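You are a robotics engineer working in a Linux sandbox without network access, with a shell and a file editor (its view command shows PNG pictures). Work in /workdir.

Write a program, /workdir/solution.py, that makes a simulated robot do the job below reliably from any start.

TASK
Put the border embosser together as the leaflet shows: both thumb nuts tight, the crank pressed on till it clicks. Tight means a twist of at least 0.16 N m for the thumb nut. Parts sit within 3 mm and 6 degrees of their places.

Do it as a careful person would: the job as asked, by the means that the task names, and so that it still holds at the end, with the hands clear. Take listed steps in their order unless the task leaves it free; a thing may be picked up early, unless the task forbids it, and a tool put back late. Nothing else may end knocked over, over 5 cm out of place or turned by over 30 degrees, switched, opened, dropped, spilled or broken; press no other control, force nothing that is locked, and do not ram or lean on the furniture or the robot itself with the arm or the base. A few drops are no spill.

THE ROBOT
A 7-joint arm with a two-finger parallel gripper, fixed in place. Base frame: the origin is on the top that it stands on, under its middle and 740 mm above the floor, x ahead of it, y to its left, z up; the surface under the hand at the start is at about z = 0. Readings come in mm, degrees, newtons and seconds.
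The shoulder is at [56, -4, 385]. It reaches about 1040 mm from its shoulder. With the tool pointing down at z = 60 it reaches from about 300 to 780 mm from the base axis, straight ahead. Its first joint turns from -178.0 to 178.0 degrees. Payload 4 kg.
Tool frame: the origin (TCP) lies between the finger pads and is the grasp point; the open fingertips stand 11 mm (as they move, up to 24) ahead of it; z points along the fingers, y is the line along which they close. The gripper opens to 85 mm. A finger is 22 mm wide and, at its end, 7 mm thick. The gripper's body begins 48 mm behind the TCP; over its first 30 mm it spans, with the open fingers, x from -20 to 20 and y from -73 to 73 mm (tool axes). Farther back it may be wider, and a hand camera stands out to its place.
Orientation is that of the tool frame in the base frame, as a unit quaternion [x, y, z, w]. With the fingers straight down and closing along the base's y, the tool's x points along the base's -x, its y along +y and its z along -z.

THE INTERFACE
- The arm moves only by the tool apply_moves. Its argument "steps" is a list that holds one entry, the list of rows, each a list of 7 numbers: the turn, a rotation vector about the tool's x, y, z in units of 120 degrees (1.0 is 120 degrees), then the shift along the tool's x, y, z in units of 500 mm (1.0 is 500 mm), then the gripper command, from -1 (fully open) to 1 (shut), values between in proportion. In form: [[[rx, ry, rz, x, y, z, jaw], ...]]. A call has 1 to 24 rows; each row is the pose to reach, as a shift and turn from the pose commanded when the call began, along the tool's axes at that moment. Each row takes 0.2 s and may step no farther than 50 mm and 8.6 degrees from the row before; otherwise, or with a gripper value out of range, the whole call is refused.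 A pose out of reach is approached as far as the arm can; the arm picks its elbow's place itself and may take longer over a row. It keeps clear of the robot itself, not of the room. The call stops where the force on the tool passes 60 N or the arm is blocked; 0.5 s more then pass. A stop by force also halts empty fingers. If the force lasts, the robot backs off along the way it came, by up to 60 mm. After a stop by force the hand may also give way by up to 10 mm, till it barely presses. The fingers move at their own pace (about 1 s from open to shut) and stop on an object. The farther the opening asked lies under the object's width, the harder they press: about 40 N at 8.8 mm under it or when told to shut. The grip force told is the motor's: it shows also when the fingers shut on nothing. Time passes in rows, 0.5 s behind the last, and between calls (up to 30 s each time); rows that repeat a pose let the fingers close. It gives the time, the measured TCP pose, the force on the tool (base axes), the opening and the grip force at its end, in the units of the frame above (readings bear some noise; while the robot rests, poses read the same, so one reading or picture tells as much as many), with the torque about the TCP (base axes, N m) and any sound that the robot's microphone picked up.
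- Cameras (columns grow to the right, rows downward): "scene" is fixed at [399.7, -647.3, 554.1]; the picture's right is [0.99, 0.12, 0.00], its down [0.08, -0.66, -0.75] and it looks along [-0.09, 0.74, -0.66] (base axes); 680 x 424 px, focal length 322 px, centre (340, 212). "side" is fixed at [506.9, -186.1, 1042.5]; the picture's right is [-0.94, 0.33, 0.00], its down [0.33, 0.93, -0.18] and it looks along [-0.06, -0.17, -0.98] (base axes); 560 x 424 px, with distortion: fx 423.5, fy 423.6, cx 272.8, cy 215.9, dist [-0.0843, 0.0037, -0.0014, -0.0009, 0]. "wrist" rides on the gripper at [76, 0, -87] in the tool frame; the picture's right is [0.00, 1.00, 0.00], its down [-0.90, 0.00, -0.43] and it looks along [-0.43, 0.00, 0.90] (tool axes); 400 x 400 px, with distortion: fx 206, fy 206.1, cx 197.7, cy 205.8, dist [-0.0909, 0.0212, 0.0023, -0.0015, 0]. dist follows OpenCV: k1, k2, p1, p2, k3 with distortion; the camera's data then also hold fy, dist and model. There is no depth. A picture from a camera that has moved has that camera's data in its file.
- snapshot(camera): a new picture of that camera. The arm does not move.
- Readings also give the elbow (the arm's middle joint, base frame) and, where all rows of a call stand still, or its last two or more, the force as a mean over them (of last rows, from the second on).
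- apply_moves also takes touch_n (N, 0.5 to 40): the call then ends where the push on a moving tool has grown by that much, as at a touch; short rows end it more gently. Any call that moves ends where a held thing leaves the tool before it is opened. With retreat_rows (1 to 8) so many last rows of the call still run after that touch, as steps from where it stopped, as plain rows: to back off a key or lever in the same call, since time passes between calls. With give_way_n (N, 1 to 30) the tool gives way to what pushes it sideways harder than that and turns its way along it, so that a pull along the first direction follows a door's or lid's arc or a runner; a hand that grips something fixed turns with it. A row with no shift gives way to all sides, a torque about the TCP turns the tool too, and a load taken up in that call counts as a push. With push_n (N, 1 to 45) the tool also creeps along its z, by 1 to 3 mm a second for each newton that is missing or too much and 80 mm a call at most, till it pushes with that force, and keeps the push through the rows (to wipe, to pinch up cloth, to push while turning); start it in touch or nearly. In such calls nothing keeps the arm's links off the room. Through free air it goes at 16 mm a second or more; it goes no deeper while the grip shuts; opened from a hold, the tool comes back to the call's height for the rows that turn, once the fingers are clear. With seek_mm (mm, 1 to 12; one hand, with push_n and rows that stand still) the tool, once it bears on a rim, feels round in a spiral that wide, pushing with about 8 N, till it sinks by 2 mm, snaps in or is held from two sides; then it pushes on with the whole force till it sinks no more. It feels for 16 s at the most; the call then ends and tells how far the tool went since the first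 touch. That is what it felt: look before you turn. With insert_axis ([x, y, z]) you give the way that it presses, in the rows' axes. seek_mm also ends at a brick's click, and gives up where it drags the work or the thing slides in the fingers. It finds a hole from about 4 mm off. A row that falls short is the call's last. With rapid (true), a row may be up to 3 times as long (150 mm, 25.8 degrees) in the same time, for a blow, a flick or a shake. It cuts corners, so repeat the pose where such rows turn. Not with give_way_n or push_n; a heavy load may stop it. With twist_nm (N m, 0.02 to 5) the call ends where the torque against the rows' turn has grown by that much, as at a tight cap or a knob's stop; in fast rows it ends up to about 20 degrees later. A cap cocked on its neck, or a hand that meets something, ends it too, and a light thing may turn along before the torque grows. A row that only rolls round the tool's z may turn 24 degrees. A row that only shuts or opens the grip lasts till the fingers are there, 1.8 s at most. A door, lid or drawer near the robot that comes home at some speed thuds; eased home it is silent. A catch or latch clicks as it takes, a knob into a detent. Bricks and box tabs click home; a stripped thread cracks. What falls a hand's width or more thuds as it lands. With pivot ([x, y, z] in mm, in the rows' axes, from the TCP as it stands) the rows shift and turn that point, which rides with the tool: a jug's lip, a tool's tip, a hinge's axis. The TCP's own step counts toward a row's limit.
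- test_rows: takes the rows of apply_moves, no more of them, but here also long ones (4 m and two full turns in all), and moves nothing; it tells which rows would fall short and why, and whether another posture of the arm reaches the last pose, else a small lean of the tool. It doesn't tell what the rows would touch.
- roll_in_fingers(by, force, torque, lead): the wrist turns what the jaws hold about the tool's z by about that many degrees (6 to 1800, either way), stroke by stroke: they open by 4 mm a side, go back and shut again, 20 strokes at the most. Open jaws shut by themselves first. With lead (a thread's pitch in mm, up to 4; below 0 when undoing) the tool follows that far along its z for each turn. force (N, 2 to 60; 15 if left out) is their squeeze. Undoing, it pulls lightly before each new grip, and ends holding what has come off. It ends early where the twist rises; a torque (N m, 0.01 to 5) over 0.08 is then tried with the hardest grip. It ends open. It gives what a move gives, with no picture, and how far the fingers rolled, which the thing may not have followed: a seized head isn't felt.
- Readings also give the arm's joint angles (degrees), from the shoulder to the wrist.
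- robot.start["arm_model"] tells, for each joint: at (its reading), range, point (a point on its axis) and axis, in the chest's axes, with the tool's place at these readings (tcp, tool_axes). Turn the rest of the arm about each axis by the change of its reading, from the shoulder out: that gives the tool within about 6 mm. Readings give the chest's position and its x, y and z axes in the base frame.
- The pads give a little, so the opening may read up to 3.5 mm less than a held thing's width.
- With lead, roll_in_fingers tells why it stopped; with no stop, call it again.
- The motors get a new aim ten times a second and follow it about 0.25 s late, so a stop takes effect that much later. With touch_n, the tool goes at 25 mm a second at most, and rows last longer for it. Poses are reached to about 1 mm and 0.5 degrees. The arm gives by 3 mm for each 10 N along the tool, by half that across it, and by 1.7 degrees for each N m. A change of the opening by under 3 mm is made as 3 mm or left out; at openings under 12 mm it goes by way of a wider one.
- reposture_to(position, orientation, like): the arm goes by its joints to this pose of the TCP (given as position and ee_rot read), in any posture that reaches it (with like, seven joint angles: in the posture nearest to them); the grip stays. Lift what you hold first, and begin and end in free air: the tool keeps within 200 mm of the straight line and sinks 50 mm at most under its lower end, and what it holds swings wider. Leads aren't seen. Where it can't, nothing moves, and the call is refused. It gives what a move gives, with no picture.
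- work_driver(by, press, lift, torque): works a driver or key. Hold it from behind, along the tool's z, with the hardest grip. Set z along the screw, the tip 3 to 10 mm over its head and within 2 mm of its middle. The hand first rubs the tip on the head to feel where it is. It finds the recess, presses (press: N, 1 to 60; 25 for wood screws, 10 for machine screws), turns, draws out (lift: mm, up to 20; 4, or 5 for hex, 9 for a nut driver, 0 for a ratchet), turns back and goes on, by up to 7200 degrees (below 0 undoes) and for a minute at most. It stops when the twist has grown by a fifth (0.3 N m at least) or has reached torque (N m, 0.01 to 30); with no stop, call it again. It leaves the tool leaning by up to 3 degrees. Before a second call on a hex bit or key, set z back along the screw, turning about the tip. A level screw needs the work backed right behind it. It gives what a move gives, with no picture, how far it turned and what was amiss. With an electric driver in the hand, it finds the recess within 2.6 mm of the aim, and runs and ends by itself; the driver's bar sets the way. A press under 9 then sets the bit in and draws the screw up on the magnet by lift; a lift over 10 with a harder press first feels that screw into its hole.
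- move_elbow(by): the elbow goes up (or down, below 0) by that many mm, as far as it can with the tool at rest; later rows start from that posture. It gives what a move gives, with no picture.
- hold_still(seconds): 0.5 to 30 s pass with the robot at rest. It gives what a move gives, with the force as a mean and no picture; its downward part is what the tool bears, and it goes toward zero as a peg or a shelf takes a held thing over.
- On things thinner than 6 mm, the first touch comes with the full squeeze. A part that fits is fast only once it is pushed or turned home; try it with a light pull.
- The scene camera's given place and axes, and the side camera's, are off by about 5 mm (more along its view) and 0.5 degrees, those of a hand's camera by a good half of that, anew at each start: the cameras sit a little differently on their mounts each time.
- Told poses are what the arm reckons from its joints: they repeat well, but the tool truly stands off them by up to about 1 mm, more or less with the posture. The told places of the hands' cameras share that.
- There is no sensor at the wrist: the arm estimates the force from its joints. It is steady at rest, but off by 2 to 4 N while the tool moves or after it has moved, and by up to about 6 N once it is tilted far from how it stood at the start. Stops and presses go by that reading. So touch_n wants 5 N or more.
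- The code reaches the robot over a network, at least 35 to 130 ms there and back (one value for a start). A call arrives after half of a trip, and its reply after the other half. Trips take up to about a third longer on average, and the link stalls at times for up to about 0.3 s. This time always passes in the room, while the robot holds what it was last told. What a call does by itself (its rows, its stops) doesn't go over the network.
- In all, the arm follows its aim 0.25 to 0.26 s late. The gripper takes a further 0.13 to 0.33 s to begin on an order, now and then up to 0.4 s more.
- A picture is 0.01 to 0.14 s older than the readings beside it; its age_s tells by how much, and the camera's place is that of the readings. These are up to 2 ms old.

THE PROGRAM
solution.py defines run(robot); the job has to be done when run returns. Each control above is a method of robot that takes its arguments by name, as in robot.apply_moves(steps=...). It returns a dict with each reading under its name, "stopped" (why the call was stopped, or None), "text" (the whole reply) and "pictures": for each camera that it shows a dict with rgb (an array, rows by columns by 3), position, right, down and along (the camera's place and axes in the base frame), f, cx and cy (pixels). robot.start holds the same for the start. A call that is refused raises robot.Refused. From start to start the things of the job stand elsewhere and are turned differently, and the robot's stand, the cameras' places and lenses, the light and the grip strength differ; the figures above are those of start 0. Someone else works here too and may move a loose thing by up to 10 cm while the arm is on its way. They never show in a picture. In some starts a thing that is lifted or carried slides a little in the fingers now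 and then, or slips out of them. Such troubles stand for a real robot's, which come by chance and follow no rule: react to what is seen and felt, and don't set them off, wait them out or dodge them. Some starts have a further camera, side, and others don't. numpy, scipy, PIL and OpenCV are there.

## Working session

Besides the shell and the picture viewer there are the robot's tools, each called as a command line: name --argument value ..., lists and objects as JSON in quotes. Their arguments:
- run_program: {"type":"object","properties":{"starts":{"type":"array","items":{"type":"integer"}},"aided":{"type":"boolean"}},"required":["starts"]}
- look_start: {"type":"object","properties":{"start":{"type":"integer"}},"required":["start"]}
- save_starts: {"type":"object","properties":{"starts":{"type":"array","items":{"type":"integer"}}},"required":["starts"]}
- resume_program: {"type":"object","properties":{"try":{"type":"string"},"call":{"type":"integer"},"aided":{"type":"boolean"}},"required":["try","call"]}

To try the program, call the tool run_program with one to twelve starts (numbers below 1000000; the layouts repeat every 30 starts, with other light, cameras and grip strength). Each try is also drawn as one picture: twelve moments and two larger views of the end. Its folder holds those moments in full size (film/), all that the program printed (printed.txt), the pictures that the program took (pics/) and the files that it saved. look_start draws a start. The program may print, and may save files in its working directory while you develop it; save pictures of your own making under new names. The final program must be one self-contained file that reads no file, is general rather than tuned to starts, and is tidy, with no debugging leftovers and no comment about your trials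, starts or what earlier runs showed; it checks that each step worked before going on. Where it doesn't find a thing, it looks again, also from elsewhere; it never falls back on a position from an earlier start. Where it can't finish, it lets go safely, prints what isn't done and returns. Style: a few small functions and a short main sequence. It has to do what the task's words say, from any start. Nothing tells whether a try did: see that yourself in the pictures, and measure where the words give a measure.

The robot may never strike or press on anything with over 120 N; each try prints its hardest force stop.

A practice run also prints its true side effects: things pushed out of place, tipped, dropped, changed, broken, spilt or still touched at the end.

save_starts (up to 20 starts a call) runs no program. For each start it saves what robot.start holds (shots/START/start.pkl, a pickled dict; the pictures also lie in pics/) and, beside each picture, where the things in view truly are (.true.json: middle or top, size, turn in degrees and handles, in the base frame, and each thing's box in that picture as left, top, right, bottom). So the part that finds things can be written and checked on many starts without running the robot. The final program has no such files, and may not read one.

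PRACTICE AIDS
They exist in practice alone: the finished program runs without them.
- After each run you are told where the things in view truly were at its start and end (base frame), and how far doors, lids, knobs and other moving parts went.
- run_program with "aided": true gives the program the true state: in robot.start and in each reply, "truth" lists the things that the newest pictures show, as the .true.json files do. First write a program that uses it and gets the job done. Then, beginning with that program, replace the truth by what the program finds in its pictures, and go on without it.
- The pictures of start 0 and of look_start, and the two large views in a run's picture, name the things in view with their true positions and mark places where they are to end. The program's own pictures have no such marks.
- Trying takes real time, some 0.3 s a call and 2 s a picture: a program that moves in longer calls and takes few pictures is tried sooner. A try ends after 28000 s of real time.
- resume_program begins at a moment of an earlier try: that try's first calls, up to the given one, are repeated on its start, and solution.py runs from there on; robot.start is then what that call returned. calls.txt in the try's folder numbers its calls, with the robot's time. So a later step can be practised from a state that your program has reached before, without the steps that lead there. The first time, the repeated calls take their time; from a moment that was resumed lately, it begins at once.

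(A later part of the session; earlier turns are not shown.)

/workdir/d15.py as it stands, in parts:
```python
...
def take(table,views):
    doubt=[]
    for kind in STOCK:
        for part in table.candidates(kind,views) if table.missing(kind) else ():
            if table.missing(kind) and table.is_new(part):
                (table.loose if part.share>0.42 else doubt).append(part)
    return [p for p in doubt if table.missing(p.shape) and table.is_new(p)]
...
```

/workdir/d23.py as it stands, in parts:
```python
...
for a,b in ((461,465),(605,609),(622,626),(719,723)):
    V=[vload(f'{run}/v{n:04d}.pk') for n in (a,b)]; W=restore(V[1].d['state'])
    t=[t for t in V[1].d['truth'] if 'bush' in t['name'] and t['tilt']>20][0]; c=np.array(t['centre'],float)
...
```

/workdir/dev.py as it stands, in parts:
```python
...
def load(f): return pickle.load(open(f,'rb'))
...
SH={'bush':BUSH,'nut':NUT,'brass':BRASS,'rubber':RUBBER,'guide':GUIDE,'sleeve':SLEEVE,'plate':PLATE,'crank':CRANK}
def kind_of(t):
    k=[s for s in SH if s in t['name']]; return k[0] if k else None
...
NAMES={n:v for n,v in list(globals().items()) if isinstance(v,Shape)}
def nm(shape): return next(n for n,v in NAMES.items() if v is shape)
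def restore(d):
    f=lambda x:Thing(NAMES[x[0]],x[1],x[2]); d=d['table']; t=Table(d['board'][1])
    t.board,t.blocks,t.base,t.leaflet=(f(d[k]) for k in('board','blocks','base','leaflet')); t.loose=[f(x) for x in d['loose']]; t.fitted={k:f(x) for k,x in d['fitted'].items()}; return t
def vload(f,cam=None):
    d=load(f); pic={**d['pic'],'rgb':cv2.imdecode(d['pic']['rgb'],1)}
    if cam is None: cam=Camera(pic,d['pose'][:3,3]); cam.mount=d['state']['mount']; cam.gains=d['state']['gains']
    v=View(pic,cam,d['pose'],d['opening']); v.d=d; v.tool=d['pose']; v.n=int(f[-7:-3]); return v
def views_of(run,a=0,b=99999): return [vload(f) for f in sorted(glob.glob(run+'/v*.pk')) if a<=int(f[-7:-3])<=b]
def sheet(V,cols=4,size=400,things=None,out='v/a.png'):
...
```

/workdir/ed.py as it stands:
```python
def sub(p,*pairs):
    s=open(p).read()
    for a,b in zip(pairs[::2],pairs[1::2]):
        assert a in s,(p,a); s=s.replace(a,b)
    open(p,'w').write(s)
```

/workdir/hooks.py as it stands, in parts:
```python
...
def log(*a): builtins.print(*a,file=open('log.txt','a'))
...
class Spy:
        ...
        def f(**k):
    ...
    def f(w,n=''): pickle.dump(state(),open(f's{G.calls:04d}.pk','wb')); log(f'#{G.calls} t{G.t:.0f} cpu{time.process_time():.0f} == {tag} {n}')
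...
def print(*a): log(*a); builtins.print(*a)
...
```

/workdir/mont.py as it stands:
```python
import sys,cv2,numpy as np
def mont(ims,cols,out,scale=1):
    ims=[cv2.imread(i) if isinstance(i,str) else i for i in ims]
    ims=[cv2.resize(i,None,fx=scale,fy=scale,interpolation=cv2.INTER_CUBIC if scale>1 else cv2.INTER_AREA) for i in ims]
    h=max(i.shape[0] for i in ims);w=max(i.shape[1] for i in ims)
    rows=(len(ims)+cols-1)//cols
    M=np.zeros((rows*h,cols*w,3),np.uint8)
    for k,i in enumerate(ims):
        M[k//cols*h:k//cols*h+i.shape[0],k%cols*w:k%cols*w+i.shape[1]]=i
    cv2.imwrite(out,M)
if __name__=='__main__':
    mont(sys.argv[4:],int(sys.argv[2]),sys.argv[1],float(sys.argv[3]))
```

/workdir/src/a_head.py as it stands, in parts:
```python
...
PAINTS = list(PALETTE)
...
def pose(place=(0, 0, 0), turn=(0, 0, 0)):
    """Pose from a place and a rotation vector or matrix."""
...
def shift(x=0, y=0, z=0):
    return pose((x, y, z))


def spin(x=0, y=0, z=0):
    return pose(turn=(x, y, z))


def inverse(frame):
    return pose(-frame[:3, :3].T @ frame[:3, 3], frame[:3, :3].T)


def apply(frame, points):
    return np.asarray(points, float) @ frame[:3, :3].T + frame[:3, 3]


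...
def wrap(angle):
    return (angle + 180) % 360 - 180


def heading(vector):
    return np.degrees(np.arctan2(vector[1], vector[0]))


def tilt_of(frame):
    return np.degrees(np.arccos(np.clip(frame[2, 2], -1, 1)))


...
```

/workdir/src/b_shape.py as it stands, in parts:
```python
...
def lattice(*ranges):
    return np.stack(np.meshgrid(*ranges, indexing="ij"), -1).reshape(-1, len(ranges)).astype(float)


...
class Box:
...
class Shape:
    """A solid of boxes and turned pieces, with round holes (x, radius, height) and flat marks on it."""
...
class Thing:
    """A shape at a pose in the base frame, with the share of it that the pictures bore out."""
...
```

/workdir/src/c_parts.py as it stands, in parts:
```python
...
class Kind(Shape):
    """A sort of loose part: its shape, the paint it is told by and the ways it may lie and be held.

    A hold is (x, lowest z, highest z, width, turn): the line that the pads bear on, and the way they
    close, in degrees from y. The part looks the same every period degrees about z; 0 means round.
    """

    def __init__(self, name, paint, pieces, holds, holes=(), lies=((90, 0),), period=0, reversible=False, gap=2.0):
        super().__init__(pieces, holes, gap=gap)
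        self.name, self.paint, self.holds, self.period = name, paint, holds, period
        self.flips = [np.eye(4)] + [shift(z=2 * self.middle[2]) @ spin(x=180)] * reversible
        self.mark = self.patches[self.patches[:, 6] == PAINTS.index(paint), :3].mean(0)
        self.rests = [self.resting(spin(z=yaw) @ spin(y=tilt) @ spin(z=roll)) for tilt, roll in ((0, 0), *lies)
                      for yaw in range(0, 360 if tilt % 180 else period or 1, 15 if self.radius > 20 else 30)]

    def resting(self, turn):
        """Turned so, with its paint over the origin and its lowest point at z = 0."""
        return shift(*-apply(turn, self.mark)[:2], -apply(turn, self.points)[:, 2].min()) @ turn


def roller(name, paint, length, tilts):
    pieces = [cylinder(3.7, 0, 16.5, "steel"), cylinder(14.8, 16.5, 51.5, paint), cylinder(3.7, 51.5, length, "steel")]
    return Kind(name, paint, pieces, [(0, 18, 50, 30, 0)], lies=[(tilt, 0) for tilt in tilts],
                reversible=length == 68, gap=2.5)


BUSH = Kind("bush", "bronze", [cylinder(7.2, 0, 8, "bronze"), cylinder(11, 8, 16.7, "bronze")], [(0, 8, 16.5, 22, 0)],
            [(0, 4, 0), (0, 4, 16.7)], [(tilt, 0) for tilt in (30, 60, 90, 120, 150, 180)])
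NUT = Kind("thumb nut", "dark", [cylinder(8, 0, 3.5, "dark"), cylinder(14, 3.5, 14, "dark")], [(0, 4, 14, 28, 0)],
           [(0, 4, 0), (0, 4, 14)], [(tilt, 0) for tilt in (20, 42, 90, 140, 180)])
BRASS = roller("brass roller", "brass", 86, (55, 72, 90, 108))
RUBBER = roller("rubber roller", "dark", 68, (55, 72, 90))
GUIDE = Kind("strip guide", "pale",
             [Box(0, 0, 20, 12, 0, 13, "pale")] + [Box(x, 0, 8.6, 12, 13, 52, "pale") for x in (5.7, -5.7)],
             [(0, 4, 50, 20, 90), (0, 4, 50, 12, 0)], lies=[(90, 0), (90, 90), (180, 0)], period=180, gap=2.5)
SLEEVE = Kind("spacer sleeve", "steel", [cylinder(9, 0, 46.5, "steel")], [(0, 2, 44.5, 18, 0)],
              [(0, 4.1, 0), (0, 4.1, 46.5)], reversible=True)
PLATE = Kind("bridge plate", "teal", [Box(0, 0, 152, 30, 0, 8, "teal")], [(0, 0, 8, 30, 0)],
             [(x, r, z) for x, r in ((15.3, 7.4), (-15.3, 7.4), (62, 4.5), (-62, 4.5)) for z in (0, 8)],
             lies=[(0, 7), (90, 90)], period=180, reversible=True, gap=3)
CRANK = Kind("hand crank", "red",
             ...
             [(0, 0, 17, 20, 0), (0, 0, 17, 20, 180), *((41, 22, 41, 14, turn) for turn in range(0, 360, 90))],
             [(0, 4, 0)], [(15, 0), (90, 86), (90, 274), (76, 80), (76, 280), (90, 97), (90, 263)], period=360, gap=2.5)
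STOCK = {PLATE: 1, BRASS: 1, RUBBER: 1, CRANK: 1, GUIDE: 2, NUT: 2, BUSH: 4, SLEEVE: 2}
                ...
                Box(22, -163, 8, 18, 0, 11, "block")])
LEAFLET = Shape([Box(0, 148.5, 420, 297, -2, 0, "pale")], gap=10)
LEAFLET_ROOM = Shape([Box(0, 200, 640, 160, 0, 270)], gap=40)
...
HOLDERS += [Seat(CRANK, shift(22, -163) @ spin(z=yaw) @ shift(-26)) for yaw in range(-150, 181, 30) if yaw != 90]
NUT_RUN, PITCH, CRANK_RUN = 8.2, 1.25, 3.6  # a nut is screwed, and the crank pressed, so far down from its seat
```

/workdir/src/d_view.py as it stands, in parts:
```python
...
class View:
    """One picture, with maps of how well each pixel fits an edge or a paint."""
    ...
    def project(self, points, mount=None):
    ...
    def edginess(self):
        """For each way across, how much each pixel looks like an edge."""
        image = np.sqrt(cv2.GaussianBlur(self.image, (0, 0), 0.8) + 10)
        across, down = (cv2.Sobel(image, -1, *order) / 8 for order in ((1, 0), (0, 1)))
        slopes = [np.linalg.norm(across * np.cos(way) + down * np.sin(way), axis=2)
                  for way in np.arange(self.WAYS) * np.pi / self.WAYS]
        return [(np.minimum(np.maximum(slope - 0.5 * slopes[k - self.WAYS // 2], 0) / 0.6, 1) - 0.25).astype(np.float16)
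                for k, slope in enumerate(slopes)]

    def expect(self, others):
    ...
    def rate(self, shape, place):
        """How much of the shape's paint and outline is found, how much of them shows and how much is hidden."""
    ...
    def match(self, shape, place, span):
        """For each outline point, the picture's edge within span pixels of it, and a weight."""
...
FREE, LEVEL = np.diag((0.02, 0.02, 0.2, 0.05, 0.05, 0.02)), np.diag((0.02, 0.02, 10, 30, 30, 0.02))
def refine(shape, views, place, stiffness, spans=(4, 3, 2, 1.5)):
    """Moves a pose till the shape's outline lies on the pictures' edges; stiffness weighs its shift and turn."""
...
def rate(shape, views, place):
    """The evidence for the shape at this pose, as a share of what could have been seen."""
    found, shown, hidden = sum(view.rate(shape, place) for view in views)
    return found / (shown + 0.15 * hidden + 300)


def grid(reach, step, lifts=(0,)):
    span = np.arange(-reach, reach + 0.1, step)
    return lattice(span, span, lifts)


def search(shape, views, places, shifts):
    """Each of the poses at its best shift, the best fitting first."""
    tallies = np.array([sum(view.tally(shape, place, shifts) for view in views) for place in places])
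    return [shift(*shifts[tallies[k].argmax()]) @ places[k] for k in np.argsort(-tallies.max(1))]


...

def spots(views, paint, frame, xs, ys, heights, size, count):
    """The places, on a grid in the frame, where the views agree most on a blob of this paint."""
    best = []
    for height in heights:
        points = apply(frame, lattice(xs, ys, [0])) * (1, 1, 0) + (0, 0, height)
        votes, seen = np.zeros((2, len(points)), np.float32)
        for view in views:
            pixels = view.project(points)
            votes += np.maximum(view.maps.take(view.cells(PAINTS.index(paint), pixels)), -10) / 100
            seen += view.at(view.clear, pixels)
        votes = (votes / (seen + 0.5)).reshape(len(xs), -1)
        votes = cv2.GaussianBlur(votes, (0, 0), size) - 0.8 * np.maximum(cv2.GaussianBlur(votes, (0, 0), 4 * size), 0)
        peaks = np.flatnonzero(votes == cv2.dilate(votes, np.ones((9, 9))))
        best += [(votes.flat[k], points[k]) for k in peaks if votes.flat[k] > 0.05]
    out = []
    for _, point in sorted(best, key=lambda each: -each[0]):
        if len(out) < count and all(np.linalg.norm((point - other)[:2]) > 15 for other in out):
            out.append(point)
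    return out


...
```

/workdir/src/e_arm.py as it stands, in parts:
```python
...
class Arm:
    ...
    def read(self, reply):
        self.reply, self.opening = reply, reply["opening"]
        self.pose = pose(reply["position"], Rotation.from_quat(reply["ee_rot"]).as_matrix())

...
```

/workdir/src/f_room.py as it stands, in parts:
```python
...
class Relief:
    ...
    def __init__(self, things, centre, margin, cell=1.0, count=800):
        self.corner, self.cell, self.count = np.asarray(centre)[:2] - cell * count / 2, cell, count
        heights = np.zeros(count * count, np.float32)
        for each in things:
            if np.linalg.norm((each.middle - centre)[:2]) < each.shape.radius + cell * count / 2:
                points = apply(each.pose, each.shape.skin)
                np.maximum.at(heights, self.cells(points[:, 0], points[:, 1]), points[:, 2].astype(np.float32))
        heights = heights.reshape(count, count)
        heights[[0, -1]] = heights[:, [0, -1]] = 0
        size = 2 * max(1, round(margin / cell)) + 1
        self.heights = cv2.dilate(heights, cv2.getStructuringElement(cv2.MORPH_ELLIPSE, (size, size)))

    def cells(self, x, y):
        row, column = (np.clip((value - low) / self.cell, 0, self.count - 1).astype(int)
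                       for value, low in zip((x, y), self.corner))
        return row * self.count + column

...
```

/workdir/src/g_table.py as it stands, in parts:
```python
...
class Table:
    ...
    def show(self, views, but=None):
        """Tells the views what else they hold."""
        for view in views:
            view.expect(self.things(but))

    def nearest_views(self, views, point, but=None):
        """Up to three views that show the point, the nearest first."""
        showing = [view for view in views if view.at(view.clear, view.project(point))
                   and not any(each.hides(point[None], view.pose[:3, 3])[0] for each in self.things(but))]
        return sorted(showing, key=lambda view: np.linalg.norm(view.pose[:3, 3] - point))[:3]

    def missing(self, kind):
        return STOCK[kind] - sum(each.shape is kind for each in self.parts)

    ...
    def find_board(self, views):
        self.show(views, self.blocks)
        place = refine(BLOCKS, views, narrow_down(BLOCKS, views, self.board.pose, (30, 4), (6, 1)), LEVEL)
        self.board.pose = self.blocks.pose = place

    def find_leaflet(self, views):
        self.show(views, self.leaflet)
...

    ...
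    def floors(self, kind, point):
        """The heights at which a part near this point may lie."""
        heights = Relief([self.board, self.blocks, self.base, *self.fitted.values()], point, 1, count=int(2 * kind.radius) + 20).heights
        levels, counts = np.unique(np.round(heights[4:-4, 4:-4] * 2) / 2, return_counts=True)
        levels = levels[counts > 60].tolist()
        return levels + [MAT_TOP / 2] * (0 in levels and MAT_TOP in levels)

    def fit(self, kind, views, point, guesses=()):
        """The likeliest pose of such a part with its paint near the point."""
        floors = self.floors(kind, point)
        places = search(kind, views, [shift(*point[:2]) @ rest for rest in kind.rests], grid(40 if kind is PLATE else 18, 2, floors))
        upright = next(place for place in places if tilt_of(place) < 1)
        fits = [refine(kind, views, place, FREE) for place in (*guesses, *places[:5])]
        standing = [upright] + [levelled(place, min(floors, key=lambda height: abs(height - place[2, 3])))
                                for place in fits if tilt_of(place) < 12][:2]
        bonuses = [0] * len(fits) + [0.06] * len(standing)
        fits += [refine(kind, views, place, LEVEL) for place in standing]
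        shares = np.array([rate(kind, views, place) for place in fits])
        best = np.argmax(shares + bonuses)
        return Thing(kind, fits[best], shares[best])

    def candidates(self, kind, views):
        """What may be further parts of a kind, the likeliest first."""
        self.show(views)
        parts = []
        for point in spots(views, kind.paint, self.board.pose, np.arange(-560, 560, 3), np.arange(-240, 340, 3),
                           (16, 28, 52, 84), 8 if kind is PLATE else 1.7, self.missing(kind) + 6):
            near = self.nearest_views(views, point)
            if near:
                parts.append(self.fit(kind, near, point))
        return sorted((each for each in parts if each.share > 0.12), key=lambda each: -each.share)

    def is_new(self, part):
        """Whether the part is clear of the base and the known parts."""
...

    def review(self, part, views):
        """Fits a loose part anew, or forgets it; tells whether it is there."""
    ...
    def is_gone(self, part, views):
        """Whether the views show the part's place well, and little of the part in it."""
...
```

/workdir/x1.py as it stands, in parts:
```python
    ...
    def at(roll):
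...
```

```bash
cd /workdir
cat runs/0{17,18,19,20,21,22}_*/log.txt | grep ' review ' | grep -v REJ | python3 -c "
import sys,re,collections,numpy as np
D=collections.defaultdict(list)
for l in sys.stdin:
    m=re.search(r'review (\w+) .* s(\S+) \[err \[([^\]]*)\]',l)
    if m and np.abs(np.array(m[3].split(),float)).max()<2.5: D[m[1]].append(float(m[2]))
for k,v in D.items(): print(k,len(v),np.percentile(v,[0,10,50,90]).round(2))
"
cat runs/0{17,18,19,20,21,22}_*/log.txt | grep ' sits True' | sed -E 's/.*\] (s[0-9.]+).*(base.*)/\1 \2/' | awk '{printf "%s/%s ", $1,$3}'; echo; cat d7.py | head -40
```

```text
NUT 27 [0.3  0.32 0.42 0.49]
PLATE 11 [0.36 0.56 0.61 0.62]
BUSH 37 [0.27 0.39 0.48 0.53]
RUBBER 6 [0.53 0.54 0.54 0.55]
GUIDE 19 [0.38 0.44 0.47 0.51]
BRASS 10 [0.36 0.36 0.44 0.47]
SLEEVE 23 [0.4  0.43 0.45 0.5 ]
CRANK 16 [0.45 0.46 0.5  0.55]
s0.48/0.61 s0.46/0.59 s0.45/0.60 s0.35/0.57 s0.38/0.54 s0.45/0.54 s0.34/0.56 s0.34/0.47 s0.48/0.60 s0.50/0.60 s0.45/0.60 s0.37/0.59 s0.35/0.58 s0.33/0.55 s0.34/0.52 s0.35/0.51 s0.25/0.45 s0.44/0.49 s0.46/0.49 s0.36/0.46 s0.36/0.40 s0.23/0.45 s0.42/0.55 s0.24/0.43 s0.44/0.42 s0.24/0.37 s0.33/0.43 s0.54/0.62 s0.53/0.61 s0.45/0.61 s0.38/0.58 s0.40/0.56 s0.43/0.52 s0.38/0.50 s0.32/0.50 s0.36/0.52 s0.47/0.50 s0.49/0.50 s0.43/0.49 s0.43/0.44 s0.49/0.45 s0.45/0.53 s0.36/0.49 s0.50/0.62 s0.50/0.61 s0.42/0.61 s0.37/0.59 s0.34/0.57 s0.38/0.51 s0.33/0.51 s0.33/0.52 s0.35/0.51 s0.47/0.51 s0.43/0.50 s0.43/0.51 s0.40/0.14 s0.56/0.62 s0.53/0.62 s0.43/0.60 s0.43/0.61 s0.42/0.57 s0.47/0.53 s0.50/0.63 s0.54/0.62 s0.44/0.61 s0.43/0.59 s0.39/0.55 s0.41/0.54 s0.37/0.52 
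from dev import *
O=[]
for run in RUNS[int(sys.argv[1])::2]:
    T,cam,base=rig(run); t0=time.time()
    V=[mkview(f,cam) for f in sorted(glob.glob(run+'/hi*.pkl')+glob.glob(run+'/lo*.pkl')+glob.glob(run+'/cal*.pkl'))]
    mat=np.median(np.vstack([v.at(v.image,q)[v.at(v.clear,q)>0] for v in V for q in [v.project(apply(base,BOARD.patches[:,:3]))]]),axis=0); cam.gains=MAT_COLOUR/mat
    W=Table(base); W.find_leaflet(V); L=W.fixed[-1]; lt=[t for t in T if 'leaflet' in t['name']]
    print(run[-8:],'leaflet',apply(L.pose,(0,0,0))+L.pose[:3,1]*(1,1,0)/.451*96-lt[0]['centre'] if lt else None,round(wrap(heading(L.pose[:3,0])-lt[0]['yaw'])) if lt else None,round(time.time()-t0,1))
    O.append(crop(V[4],LEAFLET,L.pose,size=400))
    for k,n in (('plate',1),('brass',1),('rubber',1),('crank',1),('nut',2),('bush',4),('guide',2),('sleeve',2)):
        t0=time.time(); n0=len(W.loose); W.find(SH[k],V,n); o=''
        for s,sh,P in W.debug:
            m=apply(P,SH[k].middle); t=min((t for t in T if kind_of(t)==k),key=lambda t:np.linalg.norm(t['centre']-m)); e=np.linalg.norm(t['centre']-m)
            o+=f" {'*' if any(x.pose is P for x in W.loose) else ''}{sh:.2f}"+(f"(e{e:.0f} t{tilt_of(P):.0f}/{t['tilt']})" if e<20 else '(X)')
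        print('   ',k,o,'%.1fs'%(time.time()-t0))
mont(O,5,f'v/a{sys.argv[1]}.png')
```

```bash
cd /workdir && cat > d24.py <<'E'
from dev import *
run='runs/022_start48'
V=views_of(run,357,397); W=restore(V[-1].d['state']); print(len(V))
T={(t['name'],tuple(t['centre']),t['tilt']) for v in V for t in v.d['truth'] if 'sleeve' in t['name']}; print(T)
for t in T: print(apply(inverse(W.board.pose),t[1]))
W.loose=[p for p in W.loose if p.shape is not SLEEVE]
W.show(V)
for p in spots(V,'steel',W.board.pose,np.arange(-560,560,3),np.arange(-240,340,3),(16,28,52,84),1.7,20): print(apply(inverse(W.board.pose),p))
for p in W.candidates(SLEEVE,V): print(apply(inverse(W.board.pose),p.middle),tilt_of(p.pose),p.share)
sheet(V,5,320)
E
OMP_NUM_THREADS=1 python3 d24.py
```

```text
10
{('spacer sleeve', (200.0, 268.0, 31.0), 0), ('spacer sleeve', (487.0, 230.0, 47.0), 0)}
[224.83 -38.24  22.85]
[-62.15  -0.1   38.82]
[-167.    180.      7.76]
[283.   339.03  75.71]
[265.   339.03  75.71]
[-173.    297.01   19.71]
[547.   300.03  75.73]
[559.    57.03  75.82]
[-206.    237.03   75.73]
[541.    -8.97  75.84]
[-164.    312.      7.71]
[-185.    273.02   43.72]
[-500.   -230.98   43.9 ]
[-170.    213.      7.74]
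[226.   -38.98  43.85]
[ 559.   -167.97   75.9 ]
[ 559.   -125.97   75.89]
[-482.   -218.97   75.89]
[-167.    237.02   43.74]
[-170.    261.      7.73]
[-242.   -186.      7.89]
[-206.    141.03   75.77]
[-163.49  167.64    0.66] 106.06192826133554 0.3470178497084804
[-158.71  293.84    0.91] 88.64142860546735 0.16115623115617067
```

View /workdir/v/a.png

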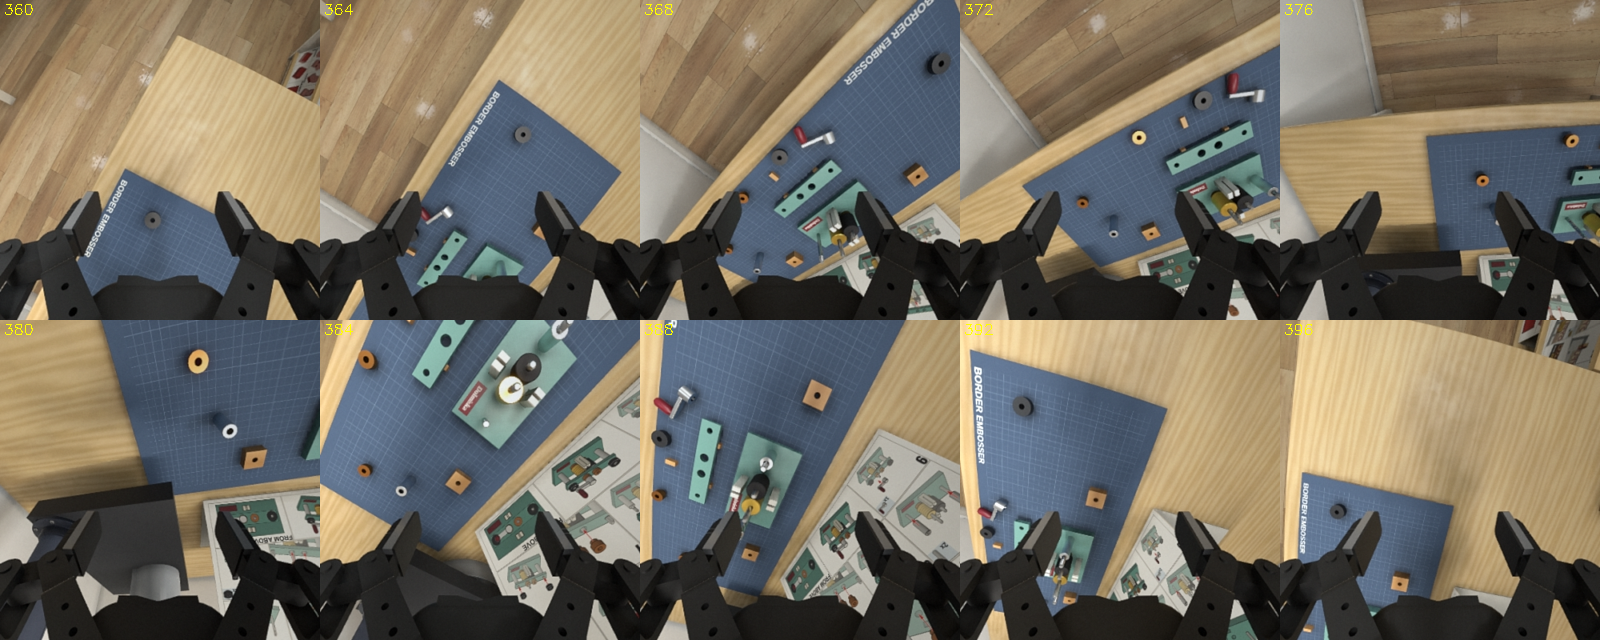

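```bash
cd /workdir && cat > d25.py <<'E'
from dev import *
ims=[]
for run in sorted(glob.glob('runs/022_*')):
    s=sorted(glob.glob(run+'/s*.pk')); W=restore(load(s[1])); V=views_of(run,25,int(s[1][-7:-3]))[:10]
    T=[t for v in V for t in v.d['truth'] if 'leaflet' in t['name']]
    L=inverse(W.board.pose)@W.leaflet.pose
    print(run,L[:3,3],heading(L[:3,0]),[(t['name'],apply(inverse(W.board.pose),t['centre']),wrap(t['yaw']-heading(W.board.pose[:3,0])),t['size']) for t in T[:1]])
    sheet(V[5:10],5,320,[W.leaflet]); ims.append(cv2.imread('v/a.png'))
cv2.imwrite('v/a.png',np.vstack(ims))
E
OMP_NUM_THREADS=1 python3 d25.py
```

```text
runs/022_start38 [ -0.33 179.82  -8.17] 2.8921240873730762 []
runs/022_start41 [ 24.24 169.07  -8.11] 2.7776344414688214 []
runs/022_start47 [-73.21 157.71  -8.15] 5.603102627367841 [('border embosser leaflet', array([-82.15, 249.93, 124.8 ]), np.float64(4.9698818839476075), [420.0, 193.0, 265.0])]
runs/022_start48 [ 47.56 140.14  -8.2 ] -2.057421390657342 [('border embosser leaflet', array([ 43.95, 232.88, 124.74]), np.float64(-2.0256198334523106), [420.0, 193.0, 265.0])]
```

View /workdir/v/a.png

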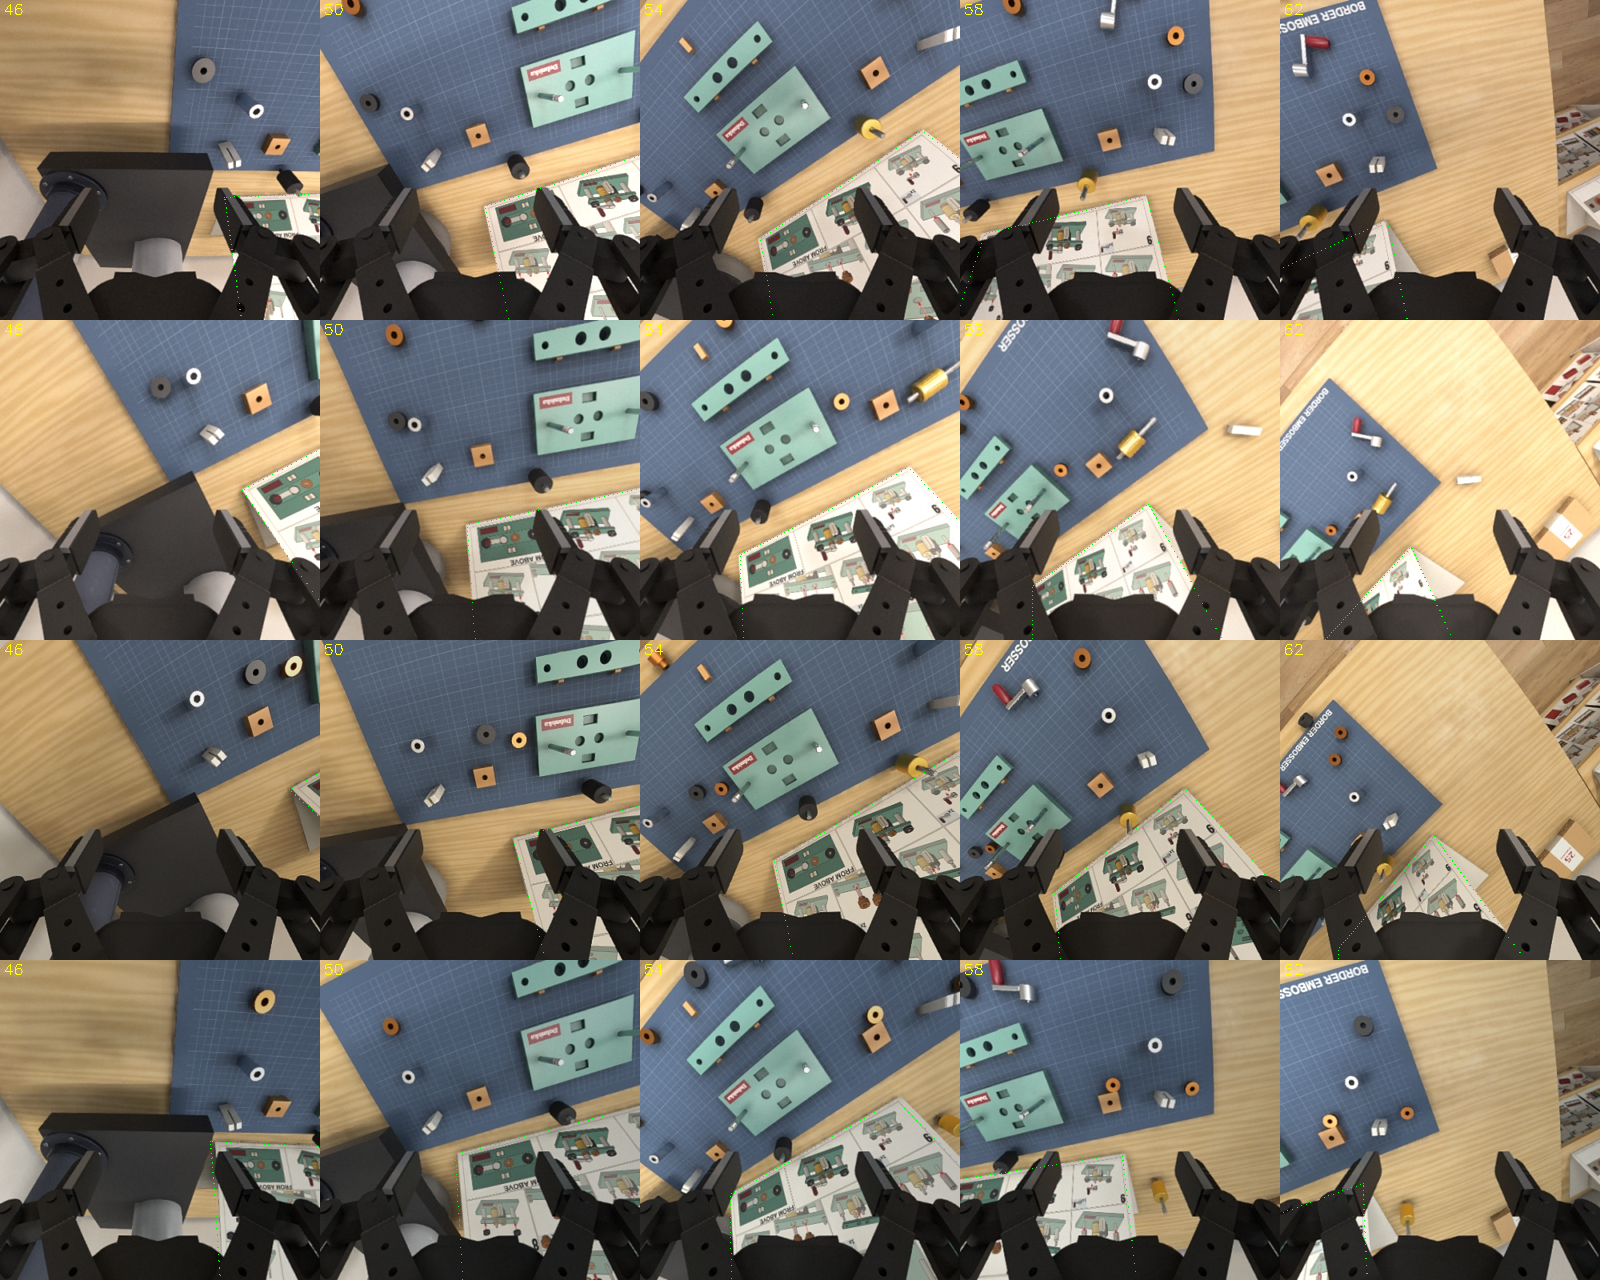

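```bash
cd /workdir && cp -r src old/src_ctx5 && python3 - <<'E'
from ed import sub
sub('src/c_parts.py',
'''    A hold is (x, lowest z, highest z, width, turn): the line that the pads bear on, and the way they
    close, in degrees from y. The part looks the same every period degrees about z; 0 means round.
    """

    def __init__(self, name, paint, pieces, holds, holes=(), lies=((90, 0),), period=0, reversible=False, gap=2.0):''',
'''    A hold is (x, lowest z, highest z, width, turn): the line that the pads bear on, and the way they
    close, in degrees from y. Lies are the (tilt, roll) in which it rests by itself, leans those in which it
    may rest on something. The part looks the same every period degrees about z; 0 means round.
    """

    def __init__(self, name, paint, pieces, holds, holes=(), lies=((90, 0),), leans=(), period=0, reversible=False, gap=2.0):''',
'''        self.rests = [self.resting(spin(z=yaw) @ spin(y=tilt) @ spin(z=roll)) for tilt, roll in ((0, 0), *lies)
                      for yaw in range(0, 360 if tilt % 180 else period or 1, 15 if self.radius > 20 else 30)]
''','''        self.lies, self.leans = [self.all_round(*each) for each in ((0, 0), *lies)], [self.all_round(*each) for each in leans]

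    def all_round(self, tilt, roll=0):
        return [self.resting(spin(z=yaw) @ spin(y=tilt) @ spin(z=roll))
                for yaw in range(0, 360 if tilt % 180 else self.period or 1, 10 if self.radius > 40 else 20)]
''',
'''lies=[(tilt, 0) for tilt in tilts],
                reversible''','''leans=[(tilt, 0) for tilt in tilts],
                reversible''',
'[(tilt, 0) for tilt in (30, 60, 90, 120, 150, 180)])','[(60, 0), (90, 0), (180, 0)], [(30, 0), (120, 0), (150, 0)])',
'[(tilt, 0) for tilt in (20, 42, 90, 140, 180)])','[(90, 0), (180, 0)], [(20, 0), (42, 0), (140, 0)])',
'(55, 72, 90, 108)','(55, 72, 108)','(55, 72, 90))','(55, 72))',
'lies=[(0, 7), (90, 90)]','lies=[(90, 90)]',
'[(0, 4, 0)], [(15, 0), (90, 86), (90, 274), (76, 80), (76, 280), (90, 97), (90, 263)], period=360, gap=2.5)',
'[(0, 4, 0)], [(90, 86), (90, 274)], [(15, 0), (76, 80), (76, 280), (90, 97), (90, 263)], period=360, gap=2.5)',
'LEAFLET = Shape([Box(0, 148.5, 420, 297, -2, 0, "pale")], gap=10)',
'LEAFLET = Shape([Box(0, 148.5, 420, 297, -2, 0, "pale"), Box(0, 87, 420, 2, -172, -170)], gap=10)',
'CRANK_RUN = 8.2, 1.25, 3.6','CRANK_RUN = 8.2, 1.25, 1.0')
sub('src/d_view.py',
'''        votes = cv2.GaussianBlur(votes, (0, 0), size) - 0.8 * np.maximum(cv2.GaussianBlur(votes, (0, 0), 4 * size), 0)
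''','''        votes = cv2.GaussianBlur(votes, (0, 0), size)
        votes -= np.maximum(cv2.morphologyEx(votes, cv2.MORPH_OPEN, disc(5 * size)), 0)
''',
'''def spots(views''','''def disc(radius):
    return cv2.getStructuringElement(cv2.MORPH_ELLIPSE, (2 * max(1, round(radius)) + 1,) * 2)


def spots(views''')
sub('src/f_room.py','''        size = 2 * max(1, round(margin / cell)) + 1
        self.heights = cv2.dilate(heights, cv2.getStructuringElement(cv2.MORPH_ELLIPSE, (size, size)))
''','''        self.heights = cv2.dilate(heights, disc(margin / cell))
''')
s=open('src/g_table.py').read()
a=s.index('    def fit(self'); b=s.index('    def candidates')
s=s[:a]+'''    def fit(self, kind, views, point, guesses=()):
        """The likeliest pose of such a part with its paint near the point; a pose of rest is preferred."""
        def best(rests, heights):
            return search(kind, views, shift(*point[:2]) @ rests, grid(40 if kind is PLATE else 18, 2, heights))

        def fitted(places, stiffness):
            places = [refine(kind, views, place, stiffness) for place in places]
            return sorted((Thing(kind, place, rate(kind, views, place)) for place in places), key=lambda each: -each.share)
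        floors = self.floors(kind, point)
        lying = fitted([place for rests in kind.lies for floor in floors for place in best(rests, [floor])[:2]], LEVEL)
        leaning = fitted([*guesses, *(each.pose for each in lying[:2]), *(best(rests, floors)[0] for rests in kind.leans)], FREE)
        return leaning[0] if leaning[0].share > lying[0].share + 0.06 else lying[0]

'''+s[b:]
s=s.replace('point, 1, count=int(2 * kind.radius) + 20)','point, 2, count=int(2 * kind.radius) + 20)')
open('src/g_table.py','w').write(s)
E
cat > b1.py <<'E'
# benchmark of near fits
from dev import *
import re
def cases():
    for run in sorted(glob.glob('runs/0*/log.txt')):
        run=os.path.dirname(run)
        if not re.search(sys.argv[1],run): continue
        files=sorted(glob.glob(run+'/v*.pk')); idx={int(f[-7:-3]):k for k,f in enumerate(files)}; seen=set()
        for l in open(run+'/log.txt'):
            m=re.match(r'\s+#(\d+) review (\w+) \[([^\]]*)\] t(\d+) s(\S+)',l)
            if not m or int(m[1]) not in idx: continue
            k=idx[int(m[1])]; d=load(files[k]); W=restore(d['state']); K=NAMES[m[2]]; c=apply(W.base.pose,np.array(m[3].split(),float))
            T=[t for t in d['truth'] if kind_of(t) and SH[kind_of(t)] is K]; P=[p for p in W.loose if p.shape is K]
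            if not T or not P: continue
            t=min(T,key=lambda t:np.linalg.norm(t['centre']-c)); key=(m[2],tuple(t['centre']))
            if np.linalg.norm(t['centre']-c)>15 or key in seen: continue
            seen.add(key)
            if os.environ.get('ODD') and t['tilt']==0 and int(m[4])==0: continue
            yield run,int(m[1]),[vload(f) for f in files[k-1:k+1]],W,min(P,key=lambda p:np.linalg.norm(p.middle-c)),t,m
last=None
for run,n,V,W,p,t,m in cases():
    t0=time.time(); W.review(p,V); e=p.middle-t['centre']; dt=min(abs(tilt_of(p.pose)-x) for x in (t['tilt'],180-t['tilt'])[:len(p.shape.flips)])
    if run!=last: print('\n'+run[5:],end=': '); last=run
    bad=np.linalg.norm(e[:2])>2 or abs(e[2])>2.7 or dt>4
    if bad or t['tilt']: print(f"{'!!'*int(bad)}{n}{m[2][:3]} T{t['tilt']} t{m[4]}>{tilt_of(p.pose):.0f} s{m[5]}>{p.share:.2f} e{np.linalg.norm(e):.1f} {time.time()-t0:.1f}s |",end=' ')
    else: print('.',end='')
E
export OMP_NUM_THREADS=1; (python3 b1.py '02[12]_start[03]|01[6-9]' > l0 2>&1 & python3 b1.py '022_start4' > l1 2>&1; wait); cat l0 l1
```

```text
018_start0: ......!!186GUI T0 t0>180 s0.50>0.48 e0.4 0.8s | ...317CRA T90 t92>90 s0.55>0.54 e1.7 1.0s | ..
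018_start22: .......127CRA T90 t92>90 s0.51>0.48 e0.5 1.6s | ......
022_start38: 70BUS T180 t177>180 s0.39>0.36 e0.6 0.8s | .103CRA T90 t92>90 s0.50>0.49 e0.8 1.0s | .......!!287GUI T0 t0>180 s0.46>0.46 e0.4 0.8s | ..441BUS T180 t179>180 s0.48>0.45 e1.2 0.8s | !!465BUS T59 t0>90 s0.16>0.25 e1.5 0.9s | .!!626BUS T90 t0>90 s0.21>0.25 e2.5 0.9s | !!699BUS T90 t141>90 s0.28>0.24 e2.2 0.8s | 723BUS T59 t0>60 s0.21>0.42 e0.7 0.8s | !!796BUS T90 t0>90 s0.21>0.22 e3.4 0.8s | 876BUS T59 t56>60 s0.48>0.46 e0.4 0.8s | ...1132CRA T90 t92>90 s0.56>0.54 e0.8 1.0s | 1156CRA T90 t99>90 s0.54>0.51 e0.6 1.1s | 1180CRA T90 t96>90 s0.51>0.49 e0.9 1.1s | 1204CRA T90 t92>90 s0.52>0.49 e1.0 1.6s | .
022_start41: 70BRA T90 t92>90 s0.45>0.44 e1.0 1.0s | ....!!119BUS T0 t0>102 s-0.14>-0.00 e9.8 0.9s | ...247BRA T90 t92>90 s0.40>0.39 e0.9 1.0s | ..377GUI T90 t90>90 s0.38>0.33 e1.1 0.8s | .....!!749NUT T0 t166>0 s0.14>0.16 e17.2 1.2s | 1816NUT T90 t92>90 s0.31>0.30 e0.8 0.8s | 
022_start47: 70NUT T38 t38>39 s0.50>0.49 e0.5 1.1s | ..................
022_start48: .......!!271GUI T0 t0>180 s0.46>0.47 e0.3 0.8s | ..
```

```bash
cd /workdir && cat > d26.py <<'E'
from dev import *
run='runs/022_start38'
def mk(mode):
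    def edginess(self):
        image = np.sqrt(cv2.GaussianBlur(self.image, (0, 0), 0.8) + 10)
        if mode=='hue':
            image=image/ image.mean(2,keepdims=True)**0.5*3.3
        across, down = (cv2.Sobel(image, -1, *order) / 8 for order in ((1, 0), (0, 1)))
        slopes = [np.linalg.norm(across * np.cos(way) + down * np.sin(way), axis=2) for way in np.arange(self.WAYS) * np.pi / self.WAYS]
        out=[np.maximum(slope - 0.5 * slopes[k - self.WAYS // 2], 0) for k,slope in enumerate(slopes)]
        if mode=='ridge': out=[np.maximum(s-0.6*cv2.GaussianBlur(s,(0,0),4),0)*1.5 for s in out]
        if mode=='none': return [0*s for s in out]
        out=[np.minimum(s/0.6,1) for s in out]
        if mode=='mean': return [(s-np.maximum(cv2.GaussianBlur(s,(0,0),5),0.25)) for s in out]
        return [s-0.25 for s in out]
    return property(edginess)
for mode in ('old','none','ridge','hue','mean'):
  View.edginess=mk(mode); o=[]
  for a,b,yaw in ((461,465,135),(605,609,150),(622,626,150),(719,723,120),(695,699,150),(792,796,115),(848,852,115)):
    V=[vload(f'{run}/v{n:04d}.pk') for n in (a,b)]; W=restore(V[1].d['state'])
    t=[t for t in V[1].d['truth'] if 'bush' in t['name'] and t['tilt']>20][0]; c=np.array(t['centre'],float)
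    P=[p for p in W.loose if p.shape is BUSH]; p=min(P,key=lambda p:np.linalg.norm(p.middle-c))
    W.show(V,p); K=BUSH
    r=search(K,V,shift(*c[:2])@K.lies[1 if t['tilt']<70 else 2],grid(18,2,[8]))
    o.append([int(wrap(heading(q[:3,2])-yaw)) for q in r[:4]])
  print(mode,o)
E
OMP_NUM_THREADS=1 python3 d26.py
```

```text
old [[25, 145, -95, -115], [10, -10, -90, -110], [-110, 110, -10, -130], [0, -120, -140, -100], [110, -110, 130, 90], [-115, -95, 125, 105], [5, 105, -115, -95]]
none [[25, 5, 45, -35], [-10, 10, 30, -30], [-10, 10, -110, -130], [0, -20, 119, -140], [-150, 10, -10, 130], [5, -15, -115, 25], [5, -135, 25, 105]]
ridge [[25, 145, 5, -95], [10, -10, -110, -90], [-10, -110, 110, -130], [0, -120, -140, -100], [110, -110, 10, 130], [5, -95, -115, -15], [5, -115, -95, 105]]
hue [[25, 145, -95, 5], [10, -10, -90, -110], [-110, -10, 110, -130], [0, -120, -140, -100], [-110, 110, 10, 130], [-95, 5, -115, -15], [5, -115, 105, -95]]
mean [[25, 5, 145, -95], [10, -10, -90, -110], [-10, -110, 110, 10], [0, -140, -120, -20], [10, -10, 110, -110], [5, -15, -95, -115], [5, -95, -115, 105]]
```

```bash
cd /workdir && python3 - <<'E'
from ed import sub
sub('src/d_view.py',
'''        """For each way across, how much each pixel looks like an edge."""''','''        """For each way across, how much more than its surroundings each pixel looks like an edge."""''',
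'''        return [(np.minimum(np.maximum(slope - 0.5 * slopes[k - self.WAYS // 2], 0) / 0.6, 1) - 0.25).astype(np.float16)
                for k, slope in enumerate(slopes)]
''','''        edges = [np.clip((slope - 0.5 * slopes[k - self.WAYS // 2]) / 0.6, 0, 1) for k, slope in enumerate(slopes)]
        return [(edge - np.maximum(cv2.GaussianBlur(edge, (0, 0), 5), 0.25)).astype(np.float16) for edge in edges]
''')
sub('src/g_table.py','''        return leaning[0] if leaning[0].share > lying[0].share + 0.06 else lying[0]
''','''        return max(lying + leaning, key=lambda each: each.share + 0.06 * (each in lying) + 0.04 * (tilt_of(each.pose) < 1))
''','''a pose of rest is preferred''','''rest and upright are preferred''')
E
export OMP_NUM_THREADS=1; (python3 b1.py '02[12]_start[03]|01[6-9]' > l0 2>&1 & python3 b1.py '022_start4' > l1 2>&1; wait); cat l0 l1
cat > b2.py <<'E'
# benchmark of first surveys: ranks and shares of true and false candidates
from dev import *
import re
for run in sorted(glob.glob('runs/0*/log.txt')):
    run=os.path.dirname(run)
    if not re.search(sys.argv[1],run): continue
    L=open(run+'/log.txt').read(); ns=[int(x) for x in re.findall(r'#(\d+) t\d+ cpu\d+ == stock',L)]
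    for n in ns[:int(os.environ.get('N',1))]:
        V=views_of(run,n+1,n+60)[:10]
        if len(V)<10: continue
        W=restore(V[-1].d['state']); t0=time.time(); T={}
        if W.leaflet.shape is LEAFLET_ROOM: W.find_leaflet(V); W.find_board(V)
        for v in V: T.update({(kind_of(t),tuple(t['centre'])):t for t in v.d['truth'] if kind_of(t) and 'board' not in t['name']})
        W.loose=[p for p in W.loose if not W.is_gone(p,V)]; o=''
        for K in STOCK:
            if not W.missing(K): continue
            want=[t for t in T.values() if SH[kind_of(t)] is K and all(np.linalg.norm(p.middle-t['centre'])>13 for p in W.parts)]; o+=' '+nm(K)[:3]+':'
            for p in W.candidates(K,V):
                if not W.is_new(p): continue
                hit=[t for t in want if np.linalg.norm(p.middle-t['centre'])<12]
                if hit:
                    t=hit[0]; want.remove(t); dt=min(abs(tilt_of(p.pose)-x) for x in (t['tilt'],180-t['tilt'])[:len(K.flips)]); o+=f"{p.share*100:.0f}"+(f"(t{tilt_of(p.pose):.0f}/{t['tilt']})" if dt>10 else '')+' '
                elif not any(SH[kind_of(t)] is K and np.linalg.norm(p.middle-t['centre'])<12 for t in T.values()): o+=f"X{p.share*100:.0f} "
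                if W.missing(K) and p.share>0.42: W.loose.append(p)
            for t in want: o+=f"MISSED{apply(inverse(W.board.pose),t['centre']).round()}t{t['tilt']} "
        print(run[5:],n,o,'%.0fs'%(time.time()-t0))
E
(python3 b2.py '02[12]_start[03]|01[6-8]_start2' > l0 2>&1 & N=2 python3 b2.py '022_start4' > l1 2>&1; wait); cat l0 l1
```

```text
018_start0: ..........317CRA T90 t92>90 s0.55>0.54 e1.7 1.2s | ..
018_start22: .......127CRA T90 t92>90 s0.51>0.48 e0.5 2.0s | ......
022_start38: 70BUS T180 t177>180 s0.39>0.36 e0.6 1.0s | .103CRA T90 t92>90 s0.50>0.49 e0.8 1.1s | ..........441BUS T180 t179>180 s0.48>0.45 e1.2 1.0s | 465BUS T59 t0>60 s0.16>0.41 e0.6 1.0s | .626BUS T90 t0>90 s0.21>0.43 e0.7 0.9s | 699BUS T90 t141>90 s0.28>0.40 e0.2 0.9s | 723BUS T59 t0>60 s0.21>0.42 e0.7 0.9s | 796BUS T90 t0>90 s0.21>0.44 e0.6 0.9s | 876BUS T59 t56>60 s0.48>0.46 e0.4 0.9s | ...1132CRA T90 t92>90 s0.56>0.54 e0.8 1.1s | 1156CRA T90 t99>90 s0.54>0.51 e0.6 1.1s | 1180CRA T90 t96>90 s0.51>0.49 e0.9 1.1s | 1204CRA T90 t92>90 s0.52>0.49 e1.0 1.7s | .
022_start41: 70BRA T90 t92>90 s0.45>0.44 e1.0 1.1s | ....!!119BUS T0 t0>0 s-0.14>-0.14 e13.2 0.9s | ...247BRA T90 t92>90 s0.40>0.39 e0.9 1.0s | ..377GUI T90 t90>90 s0.38>0.33 e1.1 0.9s | .....!!749NUT T0 t166>0 s0.14>0.16 e17.2 1.3s | 1816NUT T90 t92>90 s0.31>0.30 e0.8 0.8s | 
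022_start47: !!70NUT T38 t38>0 s0.50>0.40 e4.1 1.2s | ..................
022_start48: ..........017_start22 22  BRA:43  RUB:50  CRA:49 X26  GUI:46 42 X36 X32 X30 X28  NUT:42 40 X19 X15  BUS:47 45 41 38  SLE:49 46 X39 X32 X21 X21 X20 X16  25s
018_start22 22  BRA:38  RUB:51  CRA:48  GUI:43 40 X18 X13  NUT:39 36 X13  BUS:48 43 41 39  SLE:55 48 X31 X17 X12  32s
022_start38 22  BRA:43  RUB:46  CRA:56 X25  GUI:52 49 X36 X27 X16  NUT:47 45 X26  BUS:54 50 43 39  SLE:55 51 X32 X32 X17  26s
022_start41 22  BRA:41  RUB:49  CRA:54  GUI:49 MISSED[-396.  138.    2.]t90  NUT:48 39  BUS:50 44 44 41 X30  SLE:52 47 X27 X24  26s
022_start41 329  GUI:39 X19 X18  BUS:42  7s
022_start47 22  BRA:51  RUB:50  CRA:53  GUI:51 51 X50  NUT:48 47  BUS:57 54 47 43  SLE:58 56 X38 X38 X18 X16  27s
022_start48 22  BRA:49  RUB:50  CRA:52  GUI:47 46 X42 X41  NUT:43 38  BUS:47 42 41 40  SLE:52 47 X34 X33 X17 X16 X14  28s
022_start48 356  SLE:X30 X30 X13 MISSED[225. -38.  23.]t0  4s
```

```bash
cd /workdir && cat > d27.py <<'E'
from dev import *
ims=[]
for run,n,K,c in (('runs/022_start48',356,SLEEVE,(225,-38,23)),('runs/022_start41',22,GUIDE,(-396,138,2))):
    V=views_of(run,n+1,n+60)[:10]; W=restore(V[-1].d['state'])
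    if W.leaflet.shape is LEAFLET_ROOM: W.find_leaflet(V); W.find_board(V)
    W.show(V); c=apply(W.board.pose,c)
    S=spots(V,K.paint,W.board.pose,np.arange(-560,560,3),np.arange(-240,340,3),(16,28,52,84),1.7,30)
    print([tuple(apply(inverse(W.board.pose),p).round().astype(int).tolist()) for p in S])
    near=W.nearest_views(V,c); p=W.fit(K,near,c); print([v.n for v in near],p.share,p.middle-c,tilt_of(p.pose))
    xs,ys=np.arange(-560,560,3),np.arange(-240,340,3); h=52 if K is SLEEVE else 16
    points=apply(W.board.pose,lattice(xs,ys,[0]))*(1,1,0)+(0,0,h); votes,seen=np.zeros((2,len(points)),np.float32)
    for v in V:
        px=v.project(points); votes+=np.maximum(v.maps.take(v.cells(PAINTS.index(K.paint),px)),-10)/100; seen+=v.at(v.clear,px)
    votes=(votes/(seen+.5)).reshape(len(xs),-1)
    ims.append(np.hstack([cv2.resize(np.clip(x.T[::-1]*400+60,0,255).astype(np.uint8),None,fx=2,fy=2) for x in (votes,seen.reshape(len(xs),-1)/14-.15)]))
cv2.imwrite('v/a.png',np.vstack(ims))
E
OMP_NUM_THREADS=1 python3 d27.py
```

```text
[(277, 339, 76), (559, 54, 76), (550, 300, 76), (538, -12, 76), (-173, 291, 20), (-167, 180, 8), (-170, 267, 44), (-164, 222, 76), (-500, -231, 44), (226, -39, 44), (-164, 153, 44), (-86, 315, 76), (559, -168, 76), (-104, 288, 76), (559, -126, 76), (-101, 324, 8), (-482, -219, 76), (-206, 237, 76), (-116, 339, 20), (-242, -186, 8), (-119, 303, 44), (-110, 243, 76), (-515, -240, 20), (-143, 339, 8), (-158, 138, 76), (-17, -204, 44), (-11, -237, 8), (-5, -222, 20), (-95, 339, 44), (-302, -189, 8)]
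[380, 384, 372] 0.4868704991242849 [0.11 0.63 0.11] 0.0001356586950670449
[(256, 42, 20), (-326, -54, 8), (145, -165, 20), (559, 30, 76), (559, -9, 76), (250, -39, 44), (-251, -39, 44), (-467, 339, 76), (-263, 30, 20), (-395, 135, 8), (523, -240, 76), (-209, 36, 20), (-308, -75, 44), (-215, 312, 44), (-194, 267, 76), (-386, 120, 44), (-236, -189, 8), (295, -45, 8), (-197, 234, 44), (-299, -189, 8), (265, 18, 76), (-551, 9, 76), (289, -60, 20), (-200, -201, 76), (166, -165, 44), (238, 24, 76), (-215, -198, 44), (52, -36, 20), (298, -6, 76), (-242, 339, 8)]
[58, 62, 26] 0.3140749637281663 [ 2.54  0.45 -0.25] 90.00077402852808
```

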